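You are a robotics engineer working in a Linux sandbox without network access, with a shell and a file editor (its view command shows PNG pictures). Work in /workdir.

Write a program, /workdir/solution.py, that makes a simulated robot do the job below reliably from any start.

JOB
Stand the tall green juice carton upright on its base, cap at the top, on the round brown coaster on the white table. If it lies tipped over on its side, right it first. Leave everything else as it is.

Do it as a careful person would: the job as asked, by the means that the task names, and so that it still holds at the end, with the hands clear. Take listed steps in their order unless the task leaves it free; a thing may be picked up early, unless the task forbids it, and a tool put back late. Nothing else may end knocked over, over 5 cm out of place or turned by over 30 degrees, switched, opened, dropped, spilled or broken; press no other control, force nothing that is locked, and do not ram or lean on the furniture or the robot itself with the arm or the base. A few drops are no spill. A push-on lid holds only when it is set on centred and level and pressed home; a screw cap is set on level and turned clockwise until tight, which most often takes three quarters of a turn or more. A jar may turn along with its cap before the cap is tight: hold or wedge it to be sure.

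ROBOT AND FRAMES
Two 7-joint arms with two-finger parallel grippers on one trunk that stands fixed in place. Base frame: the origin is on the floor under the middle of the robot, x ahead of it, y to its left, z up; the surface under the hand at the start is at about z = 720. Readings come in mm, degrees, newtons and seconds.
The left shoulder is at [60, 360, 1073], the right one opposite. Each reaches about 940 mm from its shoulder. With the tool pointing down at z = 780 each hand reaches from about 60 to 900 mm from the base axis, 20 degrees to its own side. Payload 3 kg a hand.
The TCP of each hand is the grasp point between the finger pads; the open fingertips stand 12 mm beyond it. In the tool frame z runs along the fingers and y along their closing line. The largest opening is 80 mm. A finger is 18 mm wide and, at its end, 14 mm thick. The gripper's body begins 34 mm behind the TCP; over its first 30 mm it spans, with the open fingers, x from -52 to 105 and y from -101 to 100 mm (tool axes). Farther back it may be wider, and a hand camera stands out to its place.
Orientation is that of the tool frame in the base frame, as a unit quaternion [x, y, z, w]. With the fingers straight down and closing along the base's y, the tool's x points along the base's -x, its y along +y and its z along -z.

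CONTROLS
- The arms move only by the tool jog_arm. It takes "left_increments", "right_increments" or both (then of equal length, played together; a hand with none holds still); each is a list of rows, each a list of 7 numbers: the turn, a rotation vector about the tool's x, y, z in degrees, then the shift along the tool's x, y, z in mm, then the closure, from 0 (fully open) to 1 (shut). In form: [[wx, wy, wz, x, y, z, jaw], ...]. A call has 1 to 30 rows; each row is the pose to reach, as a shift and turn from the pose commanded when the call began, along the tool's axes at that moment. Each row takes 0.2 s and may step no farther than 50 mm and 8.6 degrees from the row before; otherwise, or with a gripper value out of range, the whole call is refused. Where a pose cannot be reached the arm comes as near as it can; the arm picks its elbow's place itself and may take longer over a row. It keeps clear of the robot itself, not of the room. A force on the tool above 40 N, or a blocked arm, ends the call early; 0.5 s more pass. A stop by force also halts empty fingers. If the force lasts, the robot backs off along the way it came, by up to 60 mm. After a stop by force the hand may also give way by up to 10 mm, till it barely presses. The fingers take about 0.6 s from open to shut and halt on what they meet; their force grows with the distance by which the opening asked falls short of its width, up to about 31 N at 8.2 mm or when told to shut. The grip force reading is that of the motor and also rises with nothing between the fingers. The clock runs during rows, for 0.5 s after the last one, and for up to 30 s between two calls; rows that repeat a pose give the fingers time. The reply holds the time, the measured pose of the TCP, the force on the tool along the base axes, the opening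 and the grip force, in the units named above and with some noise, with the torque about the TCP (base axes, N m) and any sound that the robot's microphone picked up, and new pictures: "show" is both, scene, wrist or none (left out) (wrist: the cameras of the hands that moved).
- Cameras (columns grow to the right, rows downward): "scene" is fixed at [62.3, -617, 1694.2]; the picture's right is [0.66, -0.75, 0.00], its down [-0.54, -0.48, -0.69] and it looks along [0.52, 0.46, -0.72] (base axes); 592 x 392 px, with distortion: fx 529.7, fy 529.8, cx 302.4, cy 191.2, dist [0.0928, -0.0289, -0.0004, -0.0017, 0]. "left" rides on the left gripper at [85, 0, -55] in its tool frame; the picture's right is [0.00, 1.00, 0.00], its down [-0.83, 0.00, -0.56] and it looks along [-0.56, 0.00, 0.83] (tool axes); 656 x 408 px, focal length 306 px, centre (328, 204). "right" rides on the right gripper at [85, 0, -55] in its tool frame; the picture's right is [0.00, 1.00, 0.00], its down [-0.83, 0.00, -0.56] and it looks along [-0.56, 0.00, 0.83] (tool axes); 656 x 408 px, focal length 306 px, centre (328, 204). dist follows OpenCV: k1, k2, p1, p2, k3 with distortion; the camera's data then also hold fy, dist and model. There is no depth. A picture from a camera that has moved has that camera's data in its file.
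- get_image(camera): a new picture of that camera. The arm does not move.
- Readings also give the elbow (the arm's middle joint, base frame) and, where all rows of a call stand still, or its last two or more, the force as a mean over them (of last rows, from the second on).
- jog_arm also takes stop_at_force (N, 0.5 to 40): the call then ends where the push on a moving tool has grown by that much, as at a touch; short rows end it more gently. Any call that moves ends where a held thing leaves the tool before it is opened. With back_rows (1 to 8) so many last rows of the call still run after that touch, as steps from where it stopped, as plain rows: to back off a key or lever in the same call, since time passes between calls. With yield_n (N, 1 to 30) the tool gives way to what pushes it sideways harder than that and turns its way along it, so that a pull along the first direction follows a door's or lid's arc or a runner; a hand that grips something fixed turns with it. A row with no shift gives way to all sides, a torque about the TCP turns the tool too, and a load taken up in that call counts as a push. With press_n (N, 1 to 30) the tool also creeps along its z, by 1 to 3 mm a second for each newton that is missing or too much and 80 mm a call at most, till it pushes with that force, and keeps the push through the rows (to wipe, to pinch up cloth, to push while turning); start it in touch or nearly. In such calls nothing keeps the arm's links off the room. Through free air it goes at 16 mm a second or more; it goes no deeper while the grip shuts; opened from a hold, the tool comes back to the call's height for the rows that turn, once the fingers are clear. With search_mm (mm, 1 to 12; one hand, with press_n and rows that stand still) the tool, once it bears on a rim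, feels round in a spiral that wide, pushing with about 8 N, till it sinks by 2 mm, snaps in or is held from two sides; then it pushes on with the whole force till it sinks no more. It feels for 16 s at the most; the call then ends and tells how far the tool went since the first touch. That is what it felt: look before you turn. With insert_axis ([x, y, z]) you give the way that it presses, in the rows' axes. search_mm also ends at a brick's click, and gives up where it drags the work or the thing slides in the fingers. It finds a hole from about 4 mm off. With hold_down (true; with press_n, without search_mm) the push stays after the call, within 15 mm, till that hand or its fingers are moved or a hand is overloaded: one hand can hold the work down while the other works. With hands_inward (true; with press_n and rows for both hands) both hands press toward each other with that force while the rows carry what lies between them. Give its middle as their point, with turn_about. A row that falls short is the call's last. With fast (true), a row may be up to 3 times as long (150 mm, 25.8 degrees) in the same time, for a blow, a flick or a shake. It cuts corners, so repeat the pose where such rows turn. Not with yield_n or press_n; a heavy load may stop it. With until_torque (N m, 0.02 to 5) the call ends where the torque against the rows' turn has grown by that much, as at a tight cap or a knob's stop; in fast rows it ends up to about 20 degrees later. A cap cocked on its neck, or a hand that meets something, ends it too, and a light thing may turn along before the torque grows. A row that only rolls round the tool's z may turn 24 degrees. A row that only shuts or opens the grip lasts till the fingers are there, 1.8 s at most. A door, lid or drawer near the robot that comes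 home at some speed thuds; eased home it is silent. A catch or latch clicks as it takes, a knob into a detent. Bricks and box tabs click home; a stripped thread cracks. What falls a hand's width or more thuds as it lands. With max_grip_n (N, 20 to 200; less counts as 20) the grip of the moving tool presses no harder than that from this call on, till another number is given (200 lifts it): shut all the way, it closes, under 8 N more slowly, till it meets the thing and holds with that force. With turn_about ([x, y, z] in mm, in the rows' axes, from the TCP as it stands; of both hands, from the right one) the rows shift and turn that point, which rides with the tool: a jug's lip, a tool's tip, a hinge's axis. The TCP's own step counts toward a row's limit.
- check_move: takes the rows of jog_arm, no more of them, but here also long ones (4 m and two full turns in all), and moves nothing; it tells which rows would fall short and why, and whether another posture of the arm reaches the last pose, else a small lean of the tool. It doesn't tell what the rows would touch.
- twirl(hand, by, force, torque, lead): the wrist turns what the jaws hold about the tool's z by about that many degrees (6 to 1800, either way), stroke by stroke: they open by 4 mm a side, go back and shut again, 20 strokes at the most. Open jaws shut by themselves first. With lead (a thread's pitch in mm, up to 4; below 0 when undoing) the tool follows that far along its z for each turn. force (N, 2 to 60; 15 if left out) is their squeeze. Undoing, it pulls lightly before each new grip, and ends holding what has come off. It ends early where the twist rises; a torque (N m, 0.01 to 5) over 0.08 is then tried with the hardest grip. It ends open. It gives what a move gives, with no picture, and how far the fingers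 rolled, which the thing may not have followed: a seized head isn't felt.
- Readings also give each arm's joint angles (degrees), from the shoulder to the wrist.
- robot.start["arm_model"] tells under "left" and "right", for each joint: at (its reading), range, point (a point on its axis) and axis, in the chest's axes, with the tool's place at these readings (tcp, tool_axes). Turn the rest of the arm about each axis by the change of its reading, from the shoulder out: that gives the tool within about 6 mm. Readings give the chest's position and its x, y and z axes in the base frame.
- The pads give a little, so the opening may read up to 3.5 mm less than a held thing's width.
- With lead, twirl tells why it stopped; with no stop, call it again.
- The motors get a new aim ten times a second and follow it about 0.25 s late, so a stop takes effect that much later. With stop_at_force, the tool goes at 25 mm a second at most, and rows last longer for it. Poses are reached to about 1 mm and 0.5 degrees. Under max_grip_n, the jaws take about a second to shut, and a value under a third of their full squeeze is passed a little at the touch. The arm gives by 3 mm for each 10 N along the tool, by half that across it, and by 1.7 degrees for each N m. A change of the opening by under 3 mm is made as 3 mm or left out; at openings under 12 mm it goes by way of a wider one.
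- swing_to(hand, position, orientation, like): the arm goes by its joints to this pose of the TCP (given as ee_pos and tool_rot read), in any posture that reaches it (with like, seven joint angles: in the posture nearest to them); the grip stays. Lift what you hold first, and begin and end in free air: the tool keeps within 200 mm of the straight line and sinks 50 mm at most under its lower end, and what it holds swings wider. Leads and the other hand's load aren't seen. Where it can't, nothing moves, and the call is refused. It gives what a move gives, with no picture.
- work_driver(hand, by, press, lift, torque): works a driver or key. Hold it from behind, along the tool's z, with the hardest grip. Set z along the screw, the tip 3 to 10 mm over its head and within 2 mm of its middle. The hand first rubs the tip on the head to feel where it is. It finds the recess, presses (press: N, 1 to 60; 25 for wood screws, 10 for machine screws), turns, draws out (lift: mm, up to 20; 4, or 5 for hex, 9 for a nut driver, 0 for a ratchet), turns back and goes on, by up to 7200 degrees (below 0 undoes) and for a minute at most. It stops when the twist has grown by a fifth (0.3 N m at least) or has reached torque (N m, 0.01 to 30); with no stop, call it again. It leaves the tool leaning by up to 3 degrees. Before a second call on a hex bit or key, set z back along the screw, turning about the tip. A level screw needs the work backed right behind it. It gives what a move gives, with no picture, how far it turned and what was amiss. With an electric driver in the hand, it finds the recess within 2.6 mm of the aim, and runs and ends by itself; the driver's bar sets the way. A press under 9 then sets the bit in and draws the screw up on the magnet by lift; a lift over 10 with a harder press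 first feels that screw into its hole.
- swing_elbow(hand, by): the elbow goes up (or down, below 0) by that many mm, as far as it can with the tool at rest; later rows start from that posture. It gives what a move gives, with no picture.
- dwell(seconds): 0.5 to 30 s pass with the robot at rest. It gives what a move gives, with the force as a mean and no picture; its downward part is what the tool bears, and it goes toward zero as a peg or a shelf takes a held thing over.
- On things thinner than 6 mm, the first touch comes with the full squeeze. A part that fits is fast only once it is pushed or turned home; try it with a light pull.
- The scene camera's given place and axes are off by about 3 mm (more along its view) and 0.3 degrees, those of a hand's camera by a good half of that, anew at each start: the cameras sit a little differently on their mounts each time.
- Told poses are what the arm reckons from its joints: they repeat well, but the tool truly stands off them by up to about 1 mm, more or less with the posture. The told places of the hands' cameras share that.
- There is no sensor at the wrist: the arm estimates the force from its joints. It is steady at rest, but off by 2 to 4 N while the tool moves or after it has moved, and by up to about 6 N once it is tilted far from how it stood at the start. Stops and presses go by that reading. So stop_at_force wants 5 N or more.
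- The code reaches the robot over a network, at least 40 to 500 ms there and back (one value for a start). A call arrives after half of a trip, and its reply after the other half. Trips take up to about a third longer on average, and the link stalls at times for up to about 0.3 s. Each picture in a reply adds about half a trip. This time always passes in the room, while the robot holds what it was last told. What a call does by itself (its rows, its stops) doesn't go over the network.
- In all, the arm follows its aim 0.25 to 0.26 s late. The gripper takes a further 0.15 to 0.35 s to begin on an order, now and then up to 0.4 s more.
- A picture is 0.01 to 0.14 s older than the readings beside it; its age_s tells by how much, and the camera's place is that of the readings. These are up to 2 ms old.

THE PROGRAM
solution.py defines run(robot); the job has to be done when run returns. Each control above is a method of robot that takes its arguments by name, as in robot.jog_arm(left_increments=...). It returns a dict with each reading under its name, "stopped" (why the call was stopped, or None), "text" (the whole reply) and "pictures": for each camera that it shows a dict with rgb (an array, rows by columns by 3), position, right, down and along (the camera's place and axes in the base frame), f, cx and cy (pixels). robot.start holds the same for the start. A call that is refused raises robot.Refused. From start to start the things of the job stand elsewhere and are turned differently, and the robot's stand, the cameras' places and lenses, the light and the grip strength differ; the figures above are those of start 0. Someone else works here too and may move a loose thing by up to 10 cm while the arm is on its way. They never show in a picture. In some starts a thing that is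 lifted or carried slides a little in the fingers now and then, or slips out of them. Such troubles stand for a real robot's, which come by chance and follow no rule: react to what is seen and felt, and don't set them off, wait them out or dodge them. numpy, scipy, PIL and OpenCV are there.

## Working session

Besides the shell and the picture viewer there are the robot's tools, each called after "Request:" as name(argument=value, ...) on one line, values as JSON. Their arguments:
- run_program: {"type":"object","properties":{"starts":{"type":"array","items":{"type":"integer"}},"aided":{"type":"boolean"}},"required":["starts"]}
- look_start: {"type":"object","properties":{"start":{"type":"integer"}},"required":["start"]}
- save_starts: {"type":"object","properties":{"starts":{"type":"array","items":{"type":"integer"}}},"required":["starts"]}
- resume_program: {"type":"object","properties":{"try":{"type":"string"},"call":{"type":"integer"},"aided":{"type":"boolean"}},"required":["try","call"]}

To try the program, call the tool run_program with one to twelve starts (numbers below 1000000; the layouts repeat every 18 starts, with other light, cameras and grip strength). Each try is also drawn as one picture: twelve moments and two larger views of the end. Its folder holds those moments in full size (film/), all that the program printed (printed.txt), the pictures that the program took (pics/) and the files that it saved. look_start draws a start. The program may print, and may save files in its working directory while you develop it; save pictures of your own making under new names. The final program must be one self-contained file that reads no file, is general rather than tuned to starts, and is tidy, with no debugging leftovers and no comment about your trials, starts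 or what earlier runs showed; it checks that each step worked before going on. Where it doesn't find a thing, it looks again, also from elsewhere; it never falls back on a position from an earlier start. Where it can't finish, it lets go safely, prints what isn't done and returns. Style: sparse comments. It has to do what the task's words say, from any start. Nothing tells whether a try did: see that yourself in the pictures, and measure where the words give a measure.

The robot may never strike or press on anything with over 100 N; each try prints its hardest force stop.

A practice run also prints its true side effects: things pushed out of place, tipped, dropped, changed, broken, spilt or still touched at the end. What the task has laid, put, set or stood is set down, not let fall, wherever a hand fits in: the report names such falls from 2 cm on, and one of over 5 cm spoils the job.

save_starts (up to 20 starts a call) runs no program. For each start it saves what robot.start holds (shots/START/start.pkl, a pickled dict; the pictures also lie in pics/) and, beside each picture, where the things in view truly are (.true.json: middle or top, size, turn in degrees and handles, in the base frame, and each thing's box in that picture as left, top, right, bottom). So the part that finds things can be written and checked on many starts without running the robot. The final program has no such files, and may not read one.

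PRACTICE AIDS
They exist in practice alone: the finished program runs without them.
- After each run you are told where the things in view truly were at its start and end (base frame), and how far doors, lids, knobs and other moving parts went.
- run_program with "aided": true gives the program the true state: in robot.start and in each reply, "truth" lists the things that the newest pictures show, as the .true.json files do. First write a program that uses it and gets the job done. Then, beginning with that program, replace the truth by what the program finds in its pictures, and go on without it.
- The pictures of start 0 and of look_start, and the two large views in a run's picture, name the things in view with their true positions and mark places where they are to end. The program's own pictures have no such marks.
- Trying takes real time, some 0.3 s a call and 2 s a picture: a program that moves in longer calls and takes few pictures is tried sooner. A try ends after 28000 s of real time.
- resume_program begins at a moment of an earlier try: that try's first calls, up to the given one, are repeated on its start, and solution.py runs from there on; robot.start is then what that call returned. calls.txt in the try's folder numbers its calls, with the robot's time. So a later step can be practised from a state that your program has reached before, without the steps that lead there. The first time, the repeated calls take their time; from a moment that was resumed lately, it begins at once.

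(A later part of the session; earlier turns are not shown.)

View /tmp/m3.png

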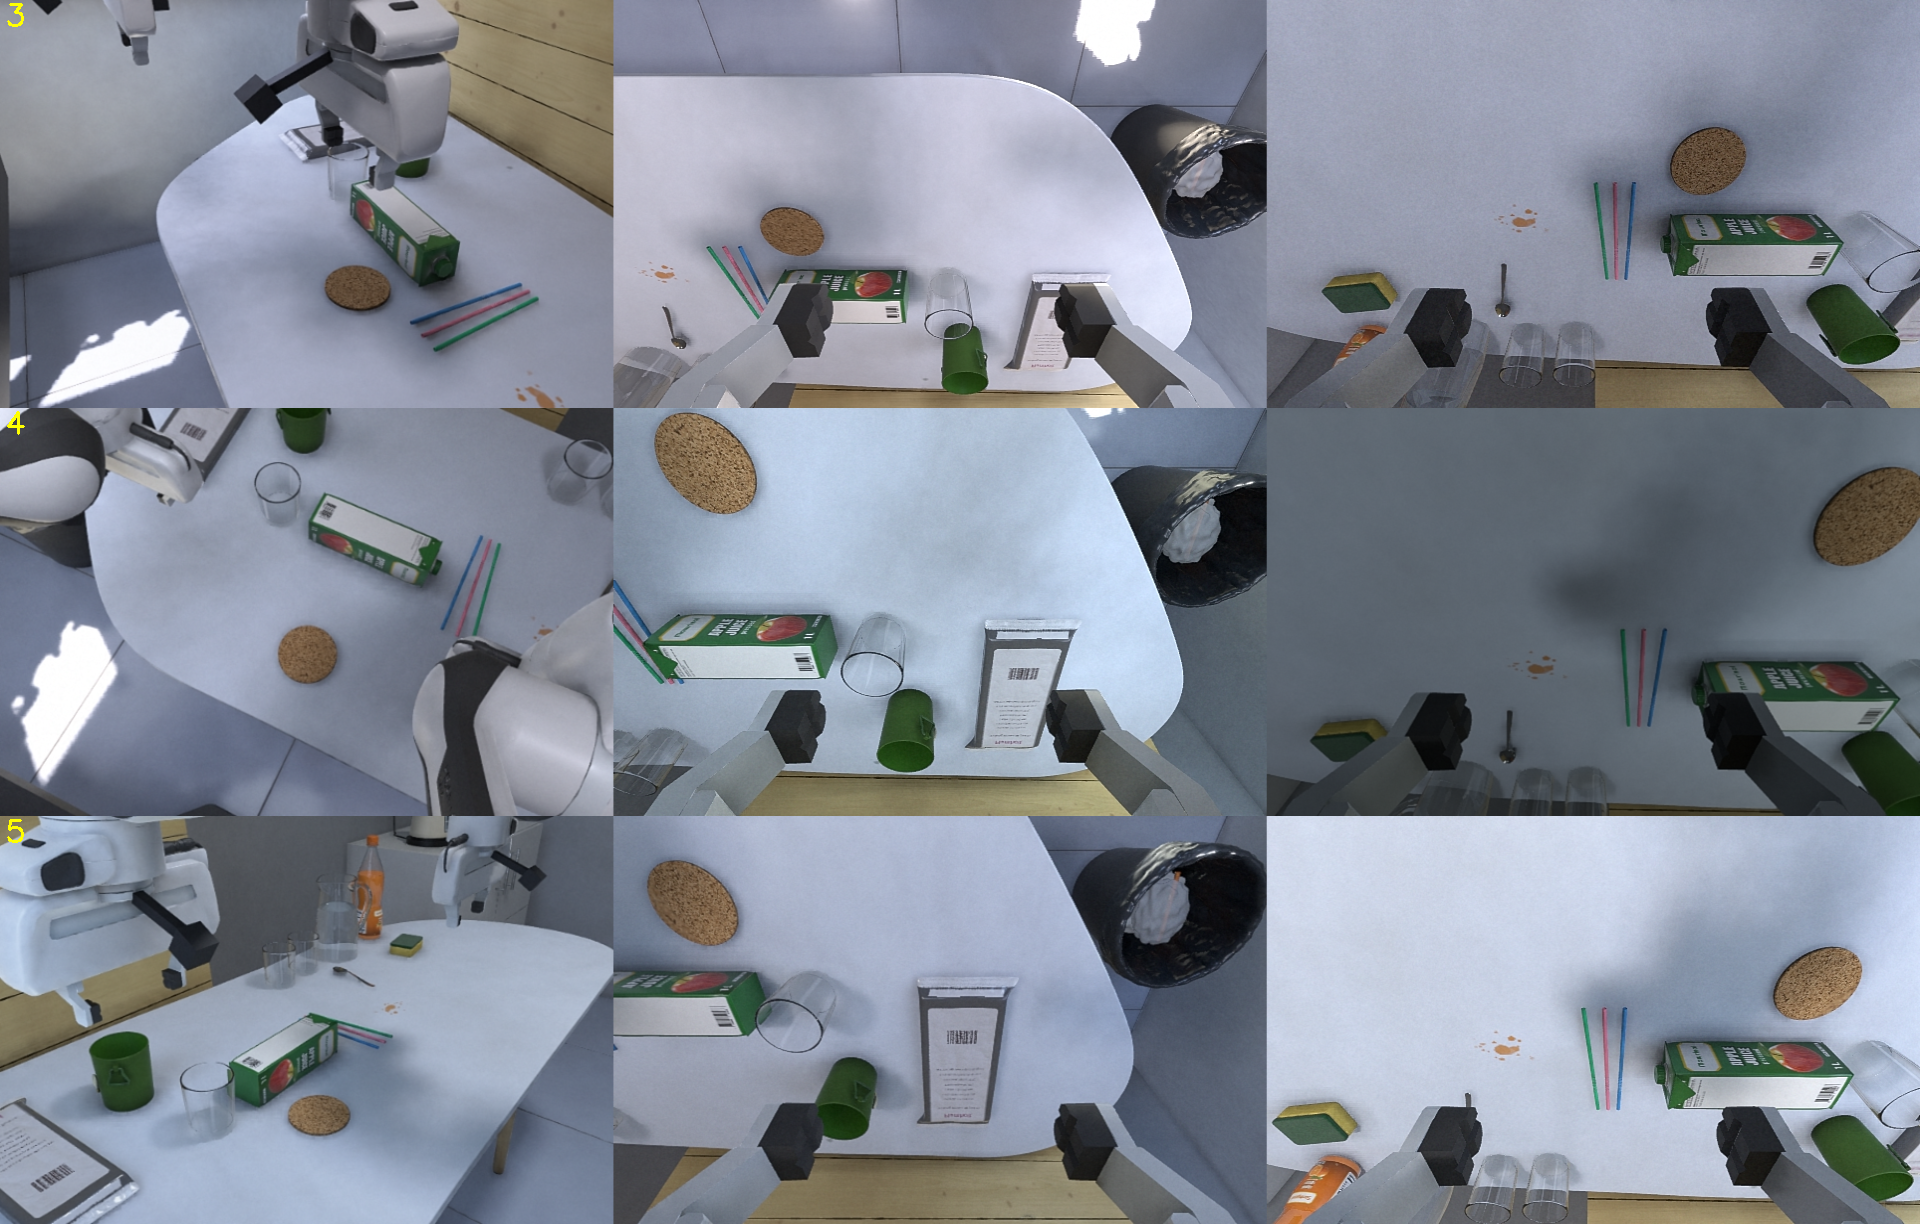

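View /tmp/m6.png

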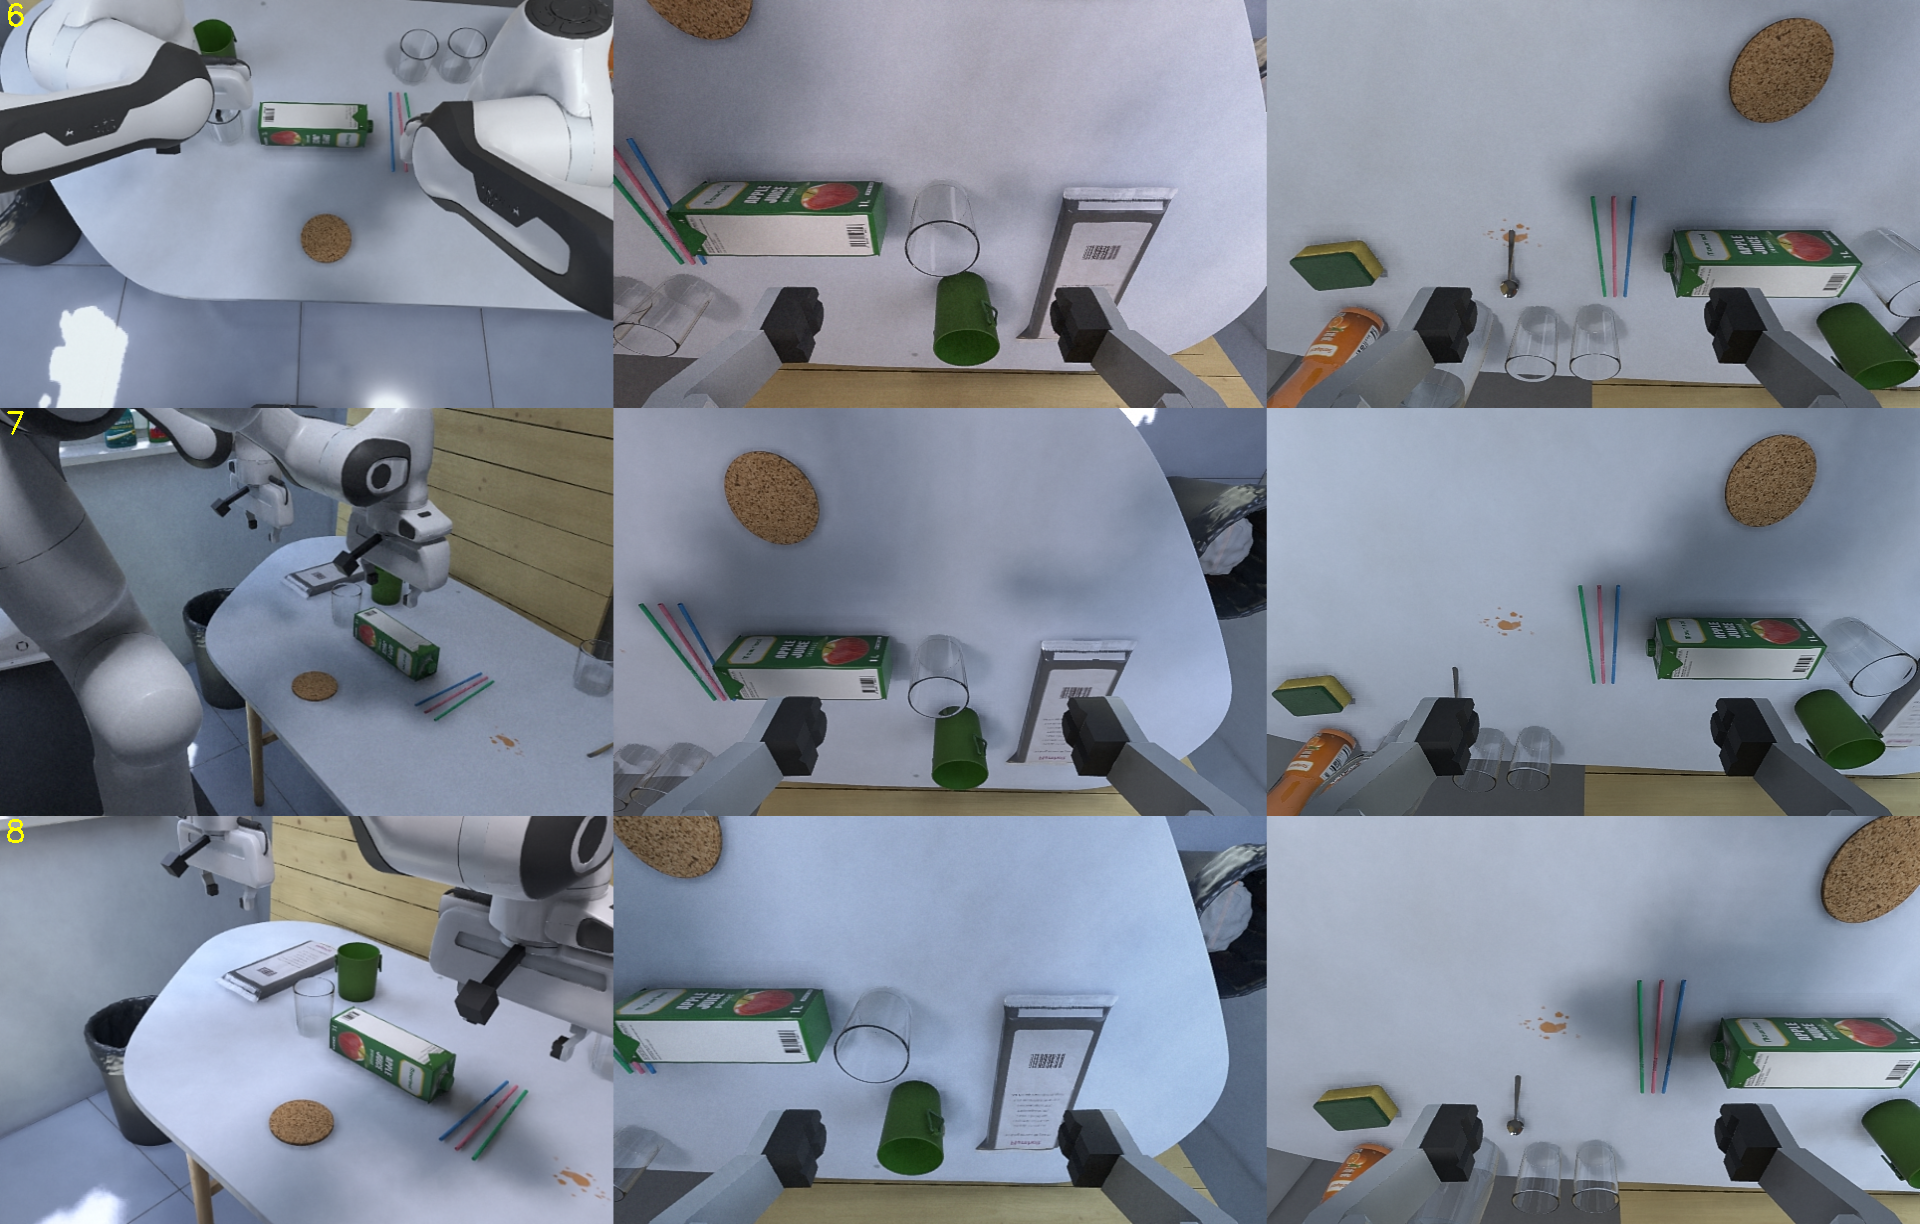

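View /tmp/m9.png

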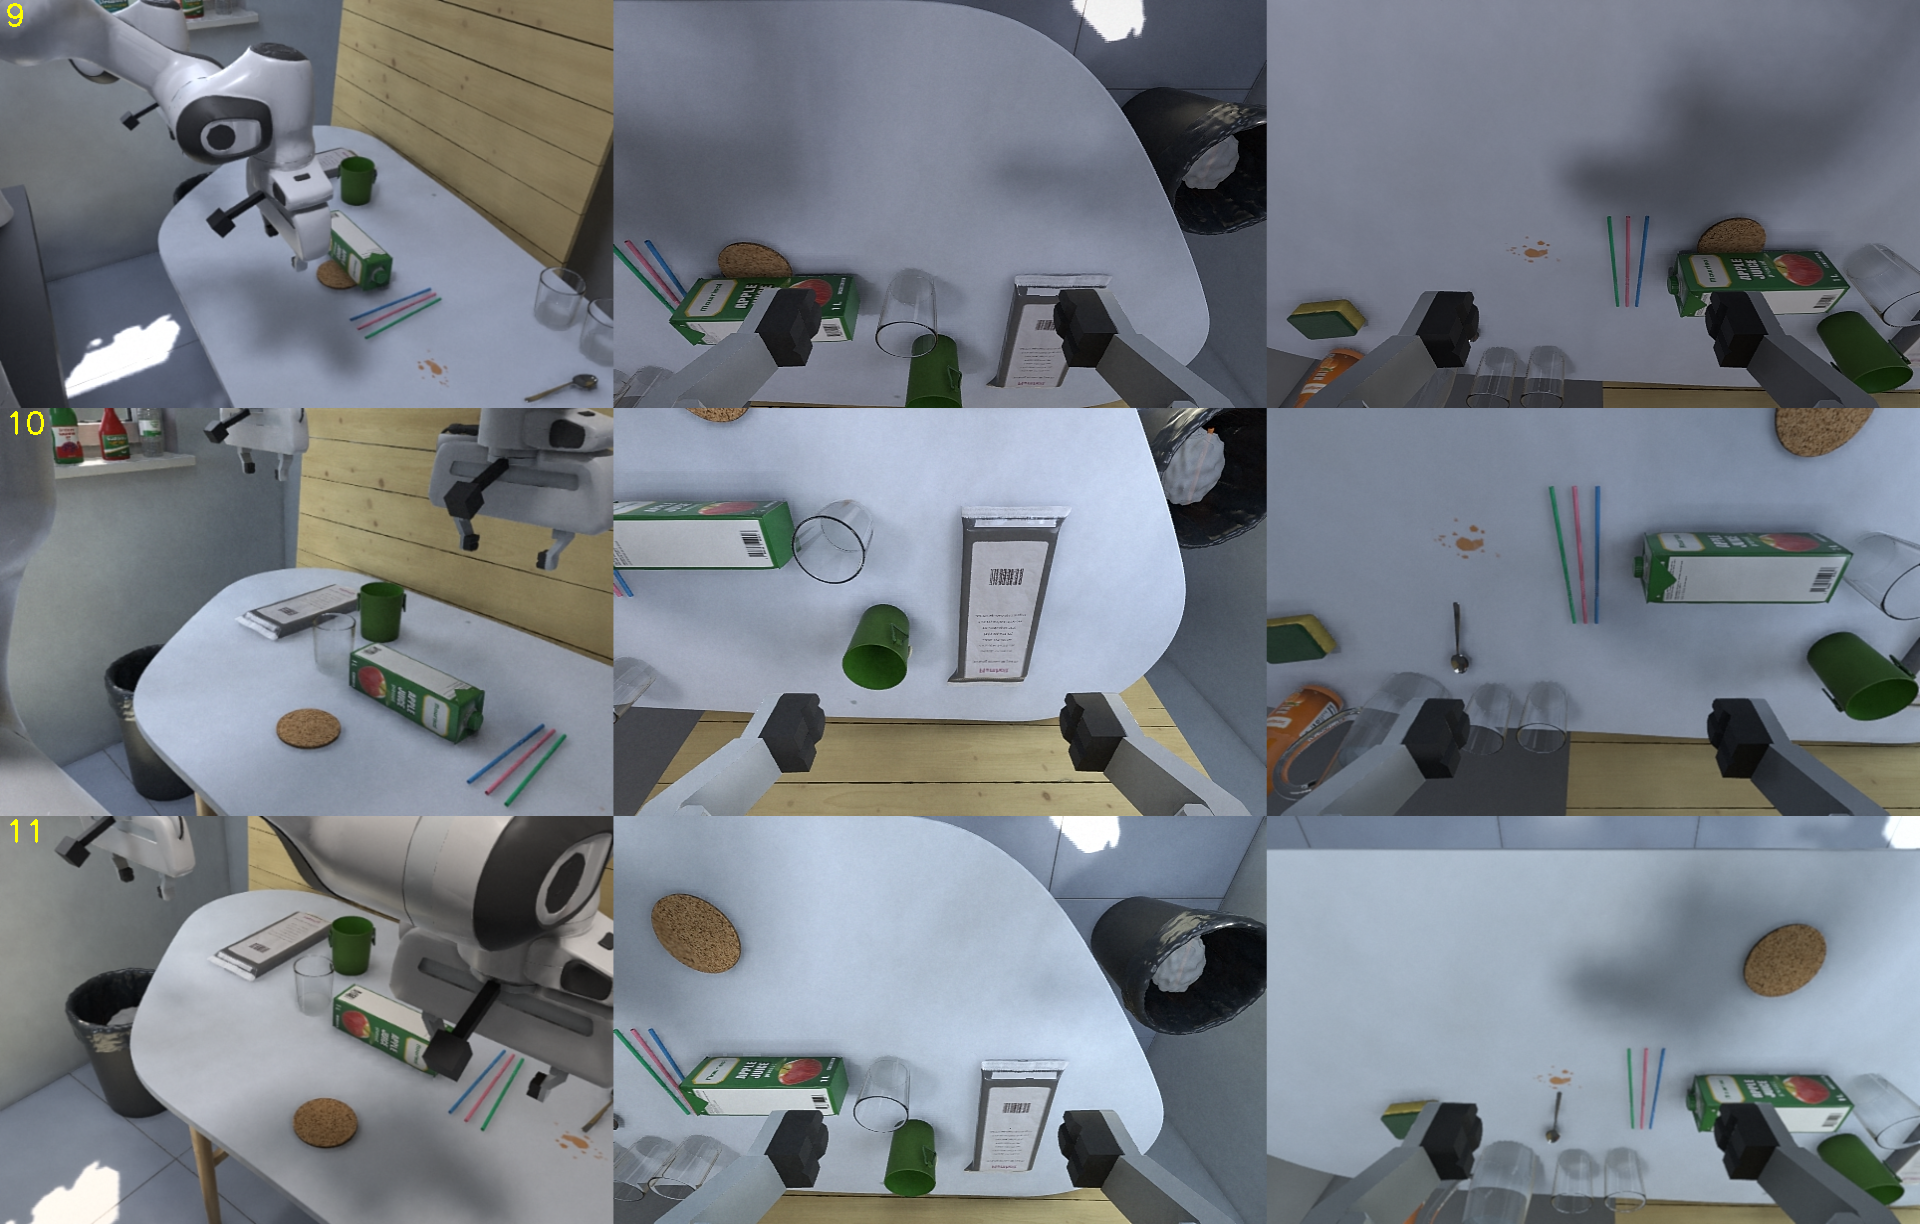

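```bash
mkdir -p /workdir/dev && cd /workdir/dev && cat > lib0.py <<'EOF'
import pickle
import numpy as np
import cv2
from scipy.spatial.transform import Rotation as Rot

UP = np.array([0.0, 0.0, 1.0])

def unit(v):
    v = np.asarray(v, float)
    return v / np.linalg.norm(v)

def turn(axis, deg):
    return cv2.Rodrigues(unit(axis) * np.radians(deg))[0]

def frame(x, z):
    z = unit(z); x = unit(np.asarray(x, float) - np.dot(x, z) * z)
    return np.column_stack([x, np.cross(z, x), z])

class Kin:
    def __init__(self, start, side):
        m = start['arm_model'][side]
        o = np.array(start['chest position']); C = np.array(start['chest axes']).T
        self.q0 = np.array(m['at']); self.lo, self.hi = np.array(m['range']).T
        self.pt = np.array(m['point']) @ C.T + o
        self.ax = np.array([unit(a) for a in np.array(m['axis']) @ C.T])
        self.tcp = C @ m['tcp'] + o
        self.R0 = C @ Rot.from_matrix(np.array(m['tool_axes']).T).as_matrix()
    def fk(self, q):
        R = np.eye(3); t = np.zeros(3); P = []; A = []
        for p, a, d in zip(self.pt, self.ax, np.radians(q - self.q0)):
            P.append(R @ p + t); A.append(R @ a)
            J = cv2.Rodrigues(a * d)[0]
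            t = t + R @ (p - J @ p); R = R @ J
        return R @ self.tcp + t, R @ self.R0, np.array(P), np.array(A)
    def ik(self, p, R, q, margin=3, n=150):
        q = np.array(q, float)
        for i in range(n):
            pp, RR, P, A = self.fk(q)
            e = np.r_[p - pp, 200 * cv2.Rodrigues(R @ RR.T)[0].ravel()]
            if np.linalg.norm(e) < 0.2: break
            J = np.vstack([np.cross(A, pp - P).T, 200 * A.T])
            free = np.ones(7, bool)
            for _ in range(3):
                Jf = J * free
                dq = np.degrees(Jf.T @ np.linalg.solve(Jf @ Jf.T + 100 * np.eye(6), e))
                bad = ((q + dq > self.hi - margin) & (q >= self.hi - margin - 1e-6) | (q + dq < self.lo + margin) & (q <= self.lo + margin + 1e-6)) & free
                if not bad.any(): break
                free &= ~bad
            dq *= min(1, 12 / max(1e-9, np.abs(dq).max()))
            q = np.clip(q + dq, self.lo + margin, self.hi - margin)
        return q, np.linalg.norm(e)

class Hand:
    def __init__(self, robot, side):
        self.robot, self.side = robot, side
        self.kin = Kin(robot.start, side); self.jaw = 0.0
        self.read(robot.start)
    def read(self, r):
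        s = self.side
        self.p = np.array(r[s + '_ee_pos'], float)
        self.R = Rot.from_quat(r[s + '_tool_rot']).as_matrix()
        self.q = np.array(r[s + '_joint angles'], float)
        self.width = r[s + '_gripper_width']; self.grip = r[s + '_grasp_force']
        self.force = np.array(r[s + '_wrist_force']); self.torque = np.array(r[s + '_torque'])
        self.last = r
        return r
    def rows(self, p, R, mm=30, deg=7):
        d = self.R.T @ (np.asarray(p) - self.p); w = Rot.from_matrix(self.R.T @ R).as_rotvec(degrees=True)
        n = int(max(1, np.ceil(np.linalg.norm(d) / mm), np.ceil(np.linalg.norm(w) / deg)))
        return [[*map(float, w * k / n), *map(float, d * k / n), self.jaw] for k in range(1, n + 1)]
    def jog(self, rows, **kw):
        r = self.read(self.robot.jog_arm(**{self.side + '_increments': rows}, **kw))
        self.log(r)
        return r
    def log(self, r):
        print(self.side, 't=%.1f' % r['time_s'], self.p, 'z', self.R[:, 2].round(2), 'q', self.q, 'w', self.width, self.grip, 'F', self.force, 'T', self.torque, r['stopped'])
    def go(self, p, R, mm=30, deg=7, **kw):
        while True:
            rows = self.rows(p, R, mm, deg)
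            if len(rows) <= 30: return self.jog(rows, **kw)
            r = self.jog(rows[:20])
            if r['stopped']: return r
    def setjaw(self, jaw, **kw):
        self.jaw = jaw
        return self.jog([[0, 0, 0, 0, 0, 0, jaw]] * 3, **kw)
EOF
cat > k1.py <<'EOF'
from lib0 import *
np.set_printoptions(suppress=True,precision=1,linewidth=200)
st=pickle.load(open('../shots/0/start.pkl','rb'))
K=Kin(st,'right')
for c in [(810,-75),(810,-125),(760,-75),(710,-75),(860,-25),(900,-75)]:
  for cam in (1,-1):
    for th in (0,10,20,30):
        a=np.array([0,-1.,0])
        z=-UP*np.cos(np.radians(th))-a*np.sin(np.radians(th))
        R=frame(cam*a,z)
        out=[]
        for h in (0,40,80,130):
            q0=K.q0.copy(); q0[6]=-70 if cam==1 else 100; q0[1]=40;q0[3]=70
            q,e=K.ik(np.array([*c,764.+h])+a*0,R,q0)
            out.append(round(e,1))
            if h==0: qq=q
        print(c,'cam->cap' if cam==1 else 'cam->base',th,qq,out)
EOF
python3 k1.py
```

```text
(810, -75) cam->cap 0 [ 20.8  83.5   0.1  26.8  -0.1  69.4 -69.2] [np.float64(1.6), np.float64(0.1), np.float64(0.1), np.float64(0.1)]
(810, -75) cam->cap 10 [ 14.9  74.8   9.1  44.5   1.   57.9 -73.5] [np.float64(0.1), np.float64(0.0), np.float64(0.1), np.float64(0.0)]
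(810, -75) cam->cap 20 [ 10.1  72.5  14.2  51.3   7.4  52.  -80.5] [np.float64(0.0), np.float64(0.1), np.float64(0.0), np.float64(0.2)]
(810, -75) cam->cap 30 [  5.3  72.5  19.8  54.7  14.1  48.9 -88.4] [np.float64(0.0), np.float64(0.2), np.float64(0.0), np.float64(0.0)]
(810, -75) cam->base 0 [ 20.8  83.5  -0.   26.8   0.   69.4 110.8] [np.float64(1.7), np.float64(0.1), np.float64(0.1), np.float64(0.1)]
(810, -75) cam->base 10 [ 15.5  74.8   7.7  44.4   2.5  58.  106.1] [np.float64(0.1), np.float64(0.0), np.float64(0.1), np.float64(0.0)]
(810, -75) cam->base 20 [10.8 72.4 12.8 51.2  9.1 52.1 98.9] [np.float64(0.0), np.float64(0.1), np.float64(0.0), np.float64(0.1)]
(810, -75) cam->base 30 [ 6.1 72.3 18.3 54.6 16.  49.1 90.9] [np.float64(0.0), np.float64(0.1), np.float64(0.0), np.float64(0.0)]
(810, -125) cam->cap 0 [ 15.3  71.3   4.2  49.5  -4.6  59.3 -71. ] [np.float64(0.0), np.float64(0.1), np.float64(0.0), np.float64(0.2)]
(810, -125) cam->cap 10 [ 10.6  68.7   8.9  55.9   1.7  53.2 -77.3] [np.float64(0.2), np.float64(0.0), np.float64(0.2), np.float64(0.1)]
(810, -125) cam->cap 20 [  5.6  68.1  14.2  59.5   8.5  49.5 -84.8] [np.float64(0.2), np.float64(0.0), np.float64(0.0), np.float64(0.1)]
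(810, -125) cam->cap 30 [  0.6  69.1  19.7  61.   15.4  48.1 -92.7] [np.float64(0.0), np.float64(0.1), np.float64(0.0), np.float64(0.0)]
(810, -125) cam->base 0 [ 15.9  71.3   2.9  49.4  -3.2  59.3 108.5] [np.float64(0.0), np.float64(0.1), np.float64(0.0), np.float64(0.2)]
(810, -125) cam->base 10 [ 11.4  68.7   7.6  55.8   3.3  53.3 102.1] [np.float64(0.1), np.float64(0.0), np.float64(0.1), np.float64(0.1)]
(810, -125) cam->base 20 [ 6.5 68.  12.8 59.4 10.2 49.7 94.5] [np.float64(0.1), np.float64(0.0), np.float64(0.1), np.float64(0.0)]
(810, -125) cam->base 30 [ 1.6 68.8 18.2 60.9 17.2 48.3 86.5] [np.float64(0.0), np.float64(0.0), np.float64(0.0), np.float64(0.0)]
(760, -75) cam->cap 0 [ 18.9  62.    4.8  67.2  -5.5  51.  -65.4] [np.float64(0.1), np.float64(0.0), np.float64(0.0), np.float64(0.1)]
(760, -75) cam->cap 10 [ 13.7  60.4   9.7  72.1   1.5  44.6 -72.8] [np.float64(0.0), np.float64(0.0), np.float64(0.0), np.float64(0.1)]
(760, -75) cam->cap 20 [  8.   60.3  15.4  75.4   9.2  40.2 -81.6] [np.float64(0.1), np.float64(0.0), np.float64(0.0), np.float64(0.0)]
(760, -75) cam->cap 30 [  2.   61.6  21.7  77.1  17.   37.9 -91.3] [np.float64(0.0), np.float64(0.1), np.float64(0.0), np.float64(0.0)]
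(760, -75) cam->base 0 [ 19.9  62.    3.4  67.1  -3.9  51.  113.9] [np.float64(0.1), np.float64(0.0), np.float64(0.0), np.float64(0.1)]
(760, -75) cam->base 10 [ 14.7  60.3   8.3  72.1   3.2  44.7 106.4] [np.float64(0.0), np.float64(0.0), np.float64(0.0), np.float64(0.1)]
(760, -75) cam->base 20 [ 9.  60.1 14.  75.3 11.  40.4 97.5] [np.float64(0.0), np.float64(0.0), np.float64(0.0), np.float64(0.1)]
(760, -75) cam->base 30 [ 3.1 61.2 20.3 77.  19.  38.2 87.7] [np.float64(0.2), np.float64(0.0), np.float64(0.0), np.float64(0.0)]
(710, -75) cam->cap 0 [ 19.6  52.9   5.   84.7  -5.9  42.6 -63.1] [np.float64(0.1), np.float64(0.0), np.float64(0.0), np.float64(0.0)]
(710, -75) cam->cap 10 [ 13.6  52.1  10.3  88.6   2.1  36.4 -72. ] [np.float64(0.0), np.float64(0.1), np.float64(0.0), np.float64(0.0)]
(710, -75) cam->cap 20 [  6.8  52.6  16.8  91.1  11.1  32.2 -82.6] [np.float64(0.0), np.float64(0.0), np.float64(0.1), np.float64(0.0)]
(710, -75) cam->cap 30 [ -0.3  54.4  23.9  92.3  20.1  30.1 -94.1] [np.float64(0.0), np.float64(0.0), np.float64(0.0), np.float64(0.2)]
(710, -75) cam->base 0 [ 20.7  52.8   3.6  84.7  -4.2  42.6 116. ] [np.float64(0.1), np.float64(0.0), np.float64(0.0), np.float64(0.0)]
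(710, -75) cam->base 10 [ 14.7  52.    9.   88.5   3.9  36.5 107. ] [np.float64(0.0), np.float64(0.1), np.float64(0.0), np.float64(0.0)]
(710, -75) cam->base 20 [ 8.  52.4 15.5 91.  12.9 32.4 96.3] [np.float64(0.0), np.float64(0.2), np.float64(0.1), np.float64(0.0)]
(710, -75) cam->base 30 [ 0.9 54.  22.5 92.2 22.2 30.5 84.7] [np.float64(0.0), np.float64(0.0), np.float64(0.0), np.float64(0.1)]
(860, -25) cam->cap 0 [ 22.8  81.7  -0.2  30.2   0.2  63.6 -67.3] [np.float64(55.4), np.float64(49.6), np.float64(48.9), np.float64(48.9)]
(860, -25) cam->cap 10 [ 18.4  83.9   9.   28.1   0.2  59.9 -71. ] [np.float64(45.2), np.float64(42.2), np.float64(39.0), np.float64(38.9)]
(860, -25) cam->cap 20 [ 13.8  84.6  18.6  29.4   0.2  57.9 -75.4] [np.float64(39.6), np.float64(33.3), np.float64(30.4), np.float64(30.3)]
(860, -25) cam->cap 30 [  8.8  85.7  28.5  31.6   0.2  55.4 -80.4] [np.float64(35.1), np.float64(29.0), np.float64(25.3), np.float64(23.0)]
(860, -25) cam->base 0 [ 22.8  82.7  -0.2  28.6   0.2  63.2 112.7] [np.float64(54.1), np.float64(49.6), np.float64(49.0), np.float64(49.0)]
(860, -25) cam->base 10 [ 18.4  84.1   9.1  27.7   0.2  59.6 109. ] [np.float64(44.9), np.float64(40.2), np.float64(39.2), np.float64(39.0)]
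(860, -25) cam->base 20 [ 13.9  85.1  18.7  28.5   0.2  57.7 104.6] [np.float64(39.1), np.float64(33.2), np.float64(31.1), np.float64(30.4)]
(860, -25) cam->base 30 [ 9.1 86.3 28.5 30.4  0.2 55.8 99.6] [np.float64(35.2), np.float64(28.4), np.float64(24.6), np.float64(23.3)]
(900, -75) cam->cap 0 [ 18.8  85.   -0.2  24.2   0.2  64.2 -71.3] [np.float64(70.6), np.float64(67.5), np.float64(65.4), np.float64(64.7)]
(900, -75) cam->cap 10 [ 14.7  85.5   9.   25.    0.2  60.6 -74.9] [np.float64(62.9), np.float64(59.8), np.float64(57.6), np.float64(56.7)]
(900, -75) cam->cap 20 [ 10.5  86.6  18.9  25.9   0.2  57.  -79.1] [np.float64(56.8), np.float64(53.7), np.float64(51.4), np.float64(50.0)]
(900, -75) cam->cap 30 [  4.7  85.2  28.2  32.1   0.2  55.9 -83.8] [np.float64(56.7), np.float64(49.0), np.float64(46.7), np.float64(44.8)]
(900, -75) cam->base 0 [ 18.8  85.   -0.2  24.3   0.2  64.2 108.7] [np.float64(70.7), np.float64(67.6), np.float64(65.4), np.float64(64.8)]
(900, -75) cam->base 10 [ 14.7  85.6   9.   24.8   0.2  61.  105.1] [np.float64(63.3), np.float64(60.0), np.float64(57.7), np.float64(56.7)]
(900, -75) cam->base 20 [ 10.6  86.7  18.7  25.3   0.1  58.2 100.9] [np.float64(57.7), np.float64(54.2), np.float64(51.6), np.float64(50.1)]
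(900, -75) cam->base 30 [ 6.6 88.6 28.9 25.9  0.1 55.7 96.3] [np.float64(53.7), np.float64(50.0), np.float64(47.1), np.float64(44.9)]
```

```bash
cd /workdir/dev && cat > e1.py <<'EOF'

def run(robot):
    np.set_printoptions(suppress=True, precision=2, linewidth=200)
    L, H = Hand(robot, 'left'), Hand(robot, 'right')
    th = {t['name']: t for t in robot.start['truth']}
    c = np.array(th['juice carton']['centre']); a = unit(np.array(th['lid']['centre']) - c)
    print(c, a)
    L.go([480, 330, 1050], L.R)
    H.go(c + [-110, 0, 150], frame([-1, 0, 0], -UP), show='both')
    H.go(c + [-20, -170, 110], frame([0, -1, 0], -UP), show='wrist')
    H.go(c + [-60, -100, 160], frame([-1, 0, 0], -UP))
    R = frame(-a, -UP * np.cos(np.radians(20)) - a * np.sin(np.radians(20)))
    g = c + a * 0 + UP * 11
    print(robot.check_move(right_increments=H.rows(g - R[:, 2] * 120, R))['text'])
    H.go(g - R[:, 2] * 120, R, show='both')
    H.go(g - R[:, 2] * 60, R, show='wrist')
    L.go([520, 60, 880], frame([-0.7, 0.5, 0], [0.7 * .55, -.5 * .55, -1]), show='wrist')
    H.go(g, R, stop_at_force=10, show='both')
    H.log(H.read(robot.dwell(seconds=1)))
    H.setjaw(1.0, max_grip_n=20, show='both')
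    print(H.last['text'])
    H.log(H.read(robot.dwell(seconds=1)))
    H.go(H.p + UP * 20, H.R, mm=5, show='both')
    H.log(H.read(robot.dwell(seconds=1)))
    robot.get_image(camera='left')
    print(H.last.get('truth'))
    H.go(H.p - UP * 20, H.R, mm=5, show='both')
    H.setjaw(0.0)
    H.go(g - R[:, 2] * 100, R, show='both')
EOF
cat lib0.py e1.py > ../solution.py
```

```text
(no output)
```

Request:
run_program(starts=[0], aided=true)

```text
start 0: the program ran to its end; ended at 38 s after 18 calls; force stops 0; side effects: none; picture: runs/002_start0/film.png
truly, at the start (base frame, mm): juice carton middle [810.0, -75.0, 754.0], turned 98.0 degrees; coaster middle [602.0, 15.0, 723.0], turned 157.0 degrees; lid middle [810.0, -190.0, 754.0], turned 98.0 degrees; tumbler middle [810.0, 115.0, 766.0], turned -90.0 degrees; short bendy straw middle [820.0, -284.0, 723.0], turned 6.0 degrees; short bendy straw middle [820.0, -262.0, 723.0], turned 3.0 degrees; short bendy straw middle [820.0, -240.0, 723.0], turned 0.0 degrees
truly, at the end (base frame, mm): juice carton middle [810.0, -75.0, 754.0], turned 76.0 degrees; coaster middle [602.0, 15.0, 723.0], turned 157.0 degrees; lid middle [810.0, -190.0, 754.0], turned 75.0 degrees; short bendy straw middle [820.0, -240.0, 723.0], turned 0.0 degrees; short bendy straw middle [820.0, -262.0, 723.0], turned 3.0 degrees; short bendy straw middle [820.0, -284.0, 723.0], turned 6.0 degrees; tumbler middle [810.0, 115.0, 766.0], turned -90.0 degrees; green straw cup middle [984.0, 149.0, 772.0], turned -90.0 degrees; near loop of the green cup middle [942.0, 180.0, 793.0], turned to 0.0 degrees (shut 0.0, open 160.0); tumbler middle [1080.0, -374.0, 766.0], turned -90.0 degrees
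truly, parts that move: near loop of the green cup turns from 0 (shut) to 160 (open) degrees: 0 at the start, 0 to 0 on the way, 0 at the end; far loop of the green cup turns from 0 (shut) to 160 (open) degrees: 0 at the start, 0 to 0 on the way, 0 at the end
 0.34 -0.94] q [16.9 71.8  1.1 50.8 22.7 53.4 94.2] w 66.4 17.1 F [ 1.1 -1.   0.8] T [0.15 0.   0.13] None
right t=29.8 [809.7 -75.2 783.6] z [ 0.    0.34 -0.94] q [16.9 68.8  1.  53.4 22.7 53.8 94.5] w 66.4 18.1 F [  1.3  -1.7 -10.5] T [0.17 0.11 0.02] None
right t=31.7 [809.7 -75.2 783.6] z [ 0.    0.34 -0.94] q [16.9 68.8  1.  53.3 22.7 53.9 94.5] w 66.4 17.6 F [  1.   -1.5 -11. ] T [0.2  0.1  0.01] None
[{'name': 'juice carton', 'centre': [810.0, -75.0, 774.0], 'size': [69.0, 69.0, 233.0], 'yaw': 84.0, 'tilt': 90, 'foot_top_z': [739.0, 809.0]}, {'name': 'coaster', 'centre': [602.0, 15.0, 723.0], 'size': [100.0, 100.0, 6.0], 'yaw': 157.0, 'tilt': 0, 'foot_top_z': [720.0, 726.0]}, {'name': 'lid', 'centre': [810.0, -190.0, 773.0], 'size': [27.0, 27.0, 11.0], 'yaw': 82.0, 'tilt': 90, 'foot_top_z': [760.0, 787.0]}, {'name': 'short bendy straw', 'centre': [820.0, -240.0, 723.0], 'size': [197.0, 6.0, 6.0], 'yaw': 0.0, 'tilt': 0, 'foot_top_z': [721.0, 726.0]}, {'name': 'tumbler', 'centre': [810.0, 115.0, 766.0], 'size': [80.0, 78.0, 92.0], 'yaw': -90.0, 'tilt': 0, 'foot_top_z': [720.0, 812.0]}, {'name': 'short bendy straw', 'centre': [820.0, -262.0, 723.0], 'size': [197.0, 6.0, 6.0], 'yaw': 3.0, 'tilt': 0, 'foot_top_z': [721.0, 726.0]}, {'name': 'short bendy straw', 'centre': [820.0, -284.0, 723.0], 'size': [197.0, 6.0, 6.0], 'yaw': 6.0, 'tilt': 0, 'foot_top_z': [721.0, 726.0]}, {'name': 'green straw cup', 'centre': [984.0, 149.0, 772.0], 'size': [91.0, 103.0, 103.0], 'yaw': -90.0, 'tilt': 0, 'foot_top_z': [720.0, 823.0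]}, {'name': 'near loop of the green cup', 'centre': [942.0, 180.0, 793.0], 'moves': 'turns', 'axis': [0.69, 0.72, 0.0], 'pivot': [942.0, 181.0, 808.0], 'now': 0.0, 'shut_open': [0.0, 160.0]}, {'name': 'tumbler', 'centre': [1080.0, -374.0, 766.0], 'size': [80.0, 78.0, 92.0], 'yaw': -90.0, 'tilt': 0, 'foot_top_z': [720.0, 812.0]}, {'name': 'straw bag', 'centre': [954.0, 332.0, 731.0], 'corners': [[1120.0, 397.0, 725.0], [784.0, 412.0, 726.0], [784.0, 267.0, 726.0], [1120.0, 252.0, 724.0]], 'top_z': 746.0}]
right t=33.7 [809.6 -75.1 763.8] z [ 0.    0.34 -0.94] q [16.9 71.6  1.1 51.2 22.7 53.3 94.3] w 66.4 17.5 F [ 2.4 -1.1 -7.7] T [0.11 0.14 0.34] None
right t=35.6 [810.3 -75.1 763.6] z [ 0.    0.34 -0.94] q [16.9 71.9  1.1 50.6 22.6 53.5 94.3] w 80.0 0.0 F [ 1.4 -0.7 -0.1] T [0.3  0.05 0.12] None
right t=37.2 [ 809.7 -108.9  859.3] z [ 0.    0.34 -0.94] q [14.7 57.5  0.4 62.6 22.9 56.7 92.8] w 80.0 0.1 F [ 1.2 -1.1 -0.6] T [0.18 0.04 0.06] None
```

```bash
cd /workdir/runs/002_start0; ls . pics; cut -c1-220 printed.txt | head -45; cat calls.txt | cut -c1-150
```

```text
.:
calls.txt
film
film.png
pics
printed.txt
solution.py

pics:
000_left.json
000_left.png
000_right.json
000_right.png
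000_scene.json
000_scene.png
002_right.json
002_right.png
002_scene.json
002_scene.png
003_right.json
003_right.png
007_right.json
007_right.png
007_scene.json
007_scene.png
008_right.json
008_right.png
009_left.json
009_left.png
010_right.json
010_right.png
010_scene.json
010_scene.png
012_right.json
012_right.png
012_scene.json
012_scene.png
014_right.json
014_right.png
014_scene.json
014_scene.png
016_left.json
016_left.png
017_right.json
017_right.png
017_scene.json
017_scene.png
019_right.json
019_right.png
019_scene.json
019_scene.png
[810. -75. 754.] [ 0. -1.  0.]
left t=1.7 [ 480.   329.8 1050.3] z [ 0. -0. -1.] q [  6.4 -20.6  -2.3 143.7  -0.8  56.8   4.7] w 80.0 0.2 F [-1.2  0.5  0.7] T [-0.09 -0.37 -0.06] None
right t=4.3 [699.7 -74.5 904.9] z [-0. -0. -1.] q [18.  37.2  7.4 89.8 -5.6 53.4 27.3] w 80.0 0.1 F [ 2.3 -1.5  0.1] T [ 0.15  0.19 -0.06] None
right t=7.8 [ 791.3 -244.6  862.9] z [-0.  0. -1.] q [ -5.5  50.2  19.9  76.4 -18.   56.5 -72.8] w 80.0 0.0 F [ 0.8 -0.5  1.4] T [0.06 0.11 0.02] None
right t=11.2 [ 749.2 -174.5  914.4] z [ 0.  0. -1.] q [10.7 38.7  5.4 85.6 -4.  55.8 17.8] w 80.0 0.1 F [ 1.8 -1.7 -0.4] T [ 0.16  0.21 -0.06] None
every row is in reach
right t=14.9 [ 811.1 -115.8  877.5] z [-0.    0.34 -0.94] q [14.3 56.1  0.1 62.2 22.6 58.9 92.9] w 80.0 0.1 F [-0.3 -0.9 -0.7] T [ 0.09 -0.22 -0.04] None
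right t=16.2 [809.8 -96.3 822.4] z [ 0.    0.34 -0.94] q [15.5 62.3  0.7 59.4 23.  54.7 93. ] w 80.0 0.2 F [ 1.  -1.4  0.7] T [0.07 0.04 0.07] None
left t=19.3 [519.7  60.5 879.1] z [ 0.35 -0.25 -0.9 ] q [ 28.1  15.4   4.  143.2  -3.8  -4.    0.2] w 80.0 0.1 F [0.4 2.1 1.1] T [-0.17  0.09 -0.17] None
right t=22.5 [809.7 -74.9 763.6] z [ 0.    0.34 -0.94] q [16.9 71.7  1.1 50.9 22.7 53.3 94.2] w 80.0 0.1 F [ 1.1 -0.9  1.1] T [ 0.1  -0.01  0.1 ] None
right t=24.4 [809.7 -75.  763.8] z [ 0.    0.34 -0.94] q [16.9 71.7  1.1 51.  22.7 53.3 94.2] w 80.0 0.0 F [ 1.2 -0.9  1. ] T [0.1 0.  0.1] None
right t=26.3 [809.9 -75.  763.9] z [ 0.    0.34 -0.94] q [16.9 71.8  1.1 50.8 22.7 53.4 94.2] w 66.4 17.6 F [ 1.2 -0.9  0.9] T [0.07 0.   0.07] None
time_s: 26.3
left_ee_pos: [519.7, 60.7, 879.1]
left_tool_rot: [0.296, 0.93, -0.065, 0.209]
left_wrist_force: [0.3, 2.5, 1.6]
left_mean force: [0.24, 2.53, 1.56]
left_torque: [-0.28, 0.11, -0.03]
left_gripper_width: 80.0
left_grasp_force: 0.1
left_joint angles: [27.8, 15.4, 4.3, 143.1, -3.7, -3.8, 0.1]
left_elbow: [202.0, 278.1, 1356.0]
right_ee_pos: [809.9, -75.0, 763.9]
right_tool_rot: [0.697, 0.695, 0.124, -0.123]
right_wrist_force: [1.2, -0.9, 0.9]
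right_mean force: [1.4, -0.87, 0.96]
right_torque: [0.07, 0.0, 0.07]
right_gripper_width: 66.4
right_grasp_force: 17.6
right_joint angles: [16.9, 71.8, 1.1, 50.8, 22.7, 53.4, 94.2]
right_elbow: [371.0, -264.0, 1093.1]
right joints allow a turn about the tool's z of: [30.0, -320.0]
chest position: [0.1, 0.0, 1073.0]
chest axes: [[1.0, 0.0, 0.0], [0.0, 1.0, 0.0], [0.0, 0.0, 1.0]]
right t=28.2 [809.9 -75.  763.9] z [ 0.    0.34 -0.94] q [16.9 71.8  1.1 50.8 22.7 53.4 94.2] w 66.4 17.1 F [ 1.1 -1.   0.8] T [0.15 0.   0.13] None
right t=29.8 [809.7 -75.2 783.6] z [ 0.    0.34 -0.94] q [16.9 68.8  1.  53.4 22.7 53.8 94.5] w 66.4 18.1 F [  1.3  -1.7 -10.5] T [0.17 0.11 0.02] None
right t=31.7 [809.7 -75.2 783.6] z [ 0.    0.34 -0.94] q [16.9 68.8  1.  53.3 22.7 53.9 94.5] w 66.4 17.6 F [  1.   -1.5 -11. ] T [0.2  0.1  0.01] None
[{'name': 'juice carton', 'centre': [810.0, -75.0, 774.0], 'size': [69.0, 69.0, 233.0], 'yaw': 84.0, 'tilt': 90, 'foot_top_z': [739.0, 809.0]}, {'name': 'coaster', 'centre': [602.0, 15.0, 723.0], 'size': [100.0, 100.0, 6
right t=33.7 [809.6 -75.1 763.8] z [ 0.    0.34 -0.94] q [16.9 71.6  1.1 51.2 22.7 53.3 94.3] w 66.4 17.5 F [ 2.4 -1.1 -7.7] T [0.11 0.14 0.34] None
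right t=35.6 [810.3 -75.1 763.6] z [ 0.    0.34 -0.94] q [16.9 71.9  1.1 50.6 22.6 53.5 94.3] w 80.0 0.0 F [ 1.4 -0.7 -0.1] T [0.3  0.05 0.12] None
right t=37.2 [ 809.7 -108.9  859.3] z [ 0.    0.34 -0.94] q [14.7 57.5  0.4 62.6 22.9 56.7 92.8] w 80.0 0.1 F [ 1.2 -1.1 -0.6] T [0.18 0.04 0.06] None
1 1.7 s jog_arm
2 4.3 s jog_arm
3 7.8 s jog_arm
4 11.2 s jog_arm
5 11.4 s check_move
6 14.9 s jog_arm
7 16.2 s jog_arm
8 19.3 s jog_arm
9 22.5 s jog_arm
10 24.4 s dwell
11 26.3 s jog_arm
12 28.2 s dwell
13 29.8 s jog_arm
14 31.7 s dwell
15 31.9 s get_image
16 33.7 s jog_arm
17 35.6 s jog_arm
18 37.2 s jog_arm
```

View /workdir/runs/002_start0/film.png

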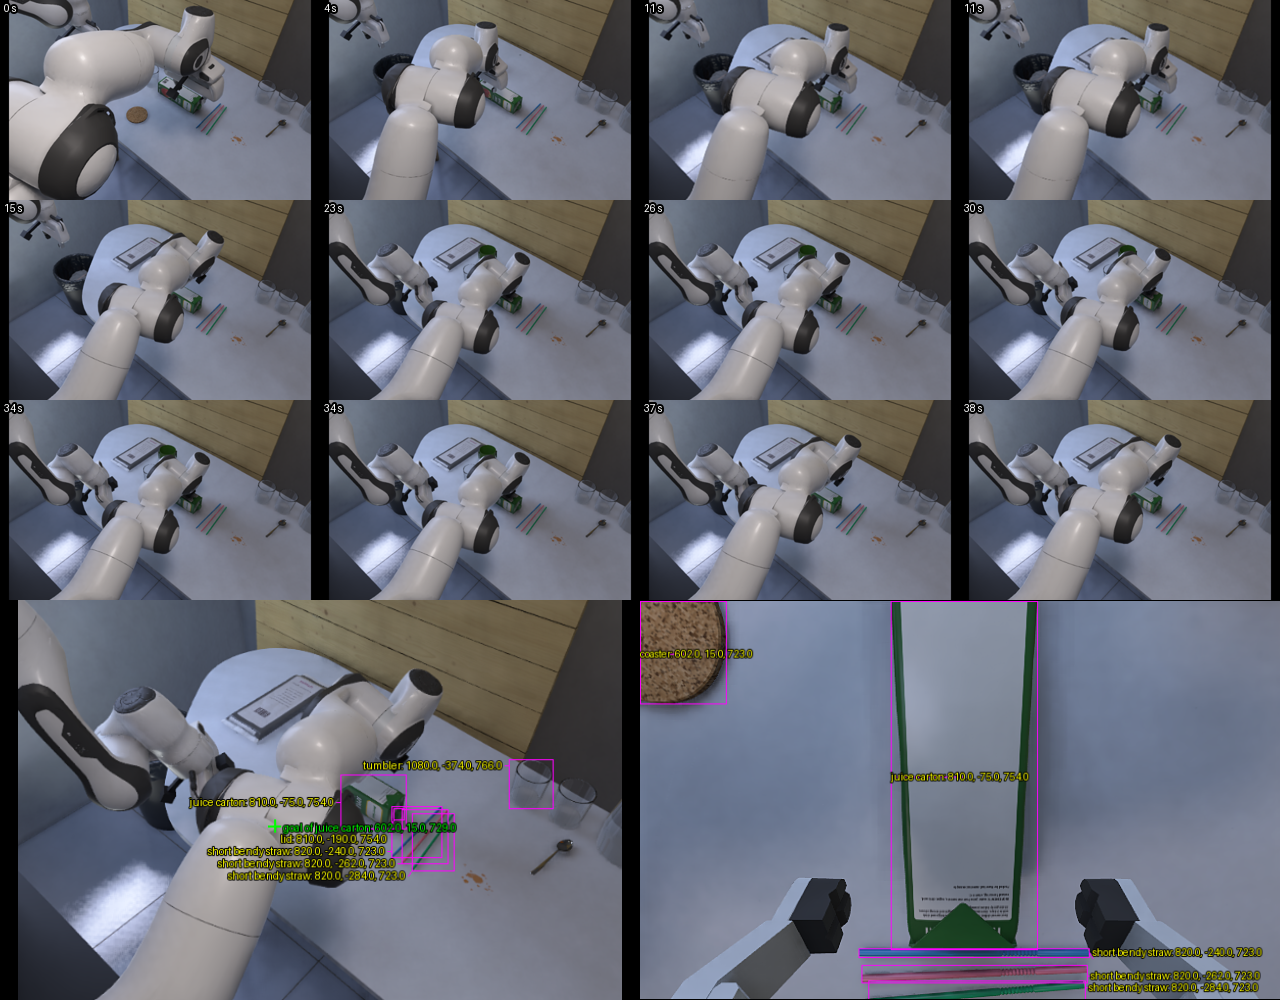

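```bash
cd /workdir/dev; cat > mont.py <<'EOF'
import sys,cv2,numpy as np
out=sys.argv[1]; cols=int(sys.argv[2]); fs=sys.argv[3:]
ims=[]
for f in fs:
    i=cv2.resize(cv2.imread(f),(656,408)); cv2.putText(i,'/'.join(f.split('/')[-3::2]),(5,18),0,0.5,(0,255,255),1); ims.append(i)
while len(ims)%cols: ims.append(ims[0]*0)
cv2.imwrite(out,np.vstack([np.hstack(ims[i:i+cols]) for i in range(0,len(ims),cols)]))
EOF
P=../runs/002_start0/pics; python3 mont.py /tmp/a.png 3 $P/002_right.png $P/003_right.png $P/007_right.png $P/008_right.png $P/010_right.png $P/014_right.png $P/009_left.png $P/016_left.png $P/019_right.png
```

```text
(no output)
```

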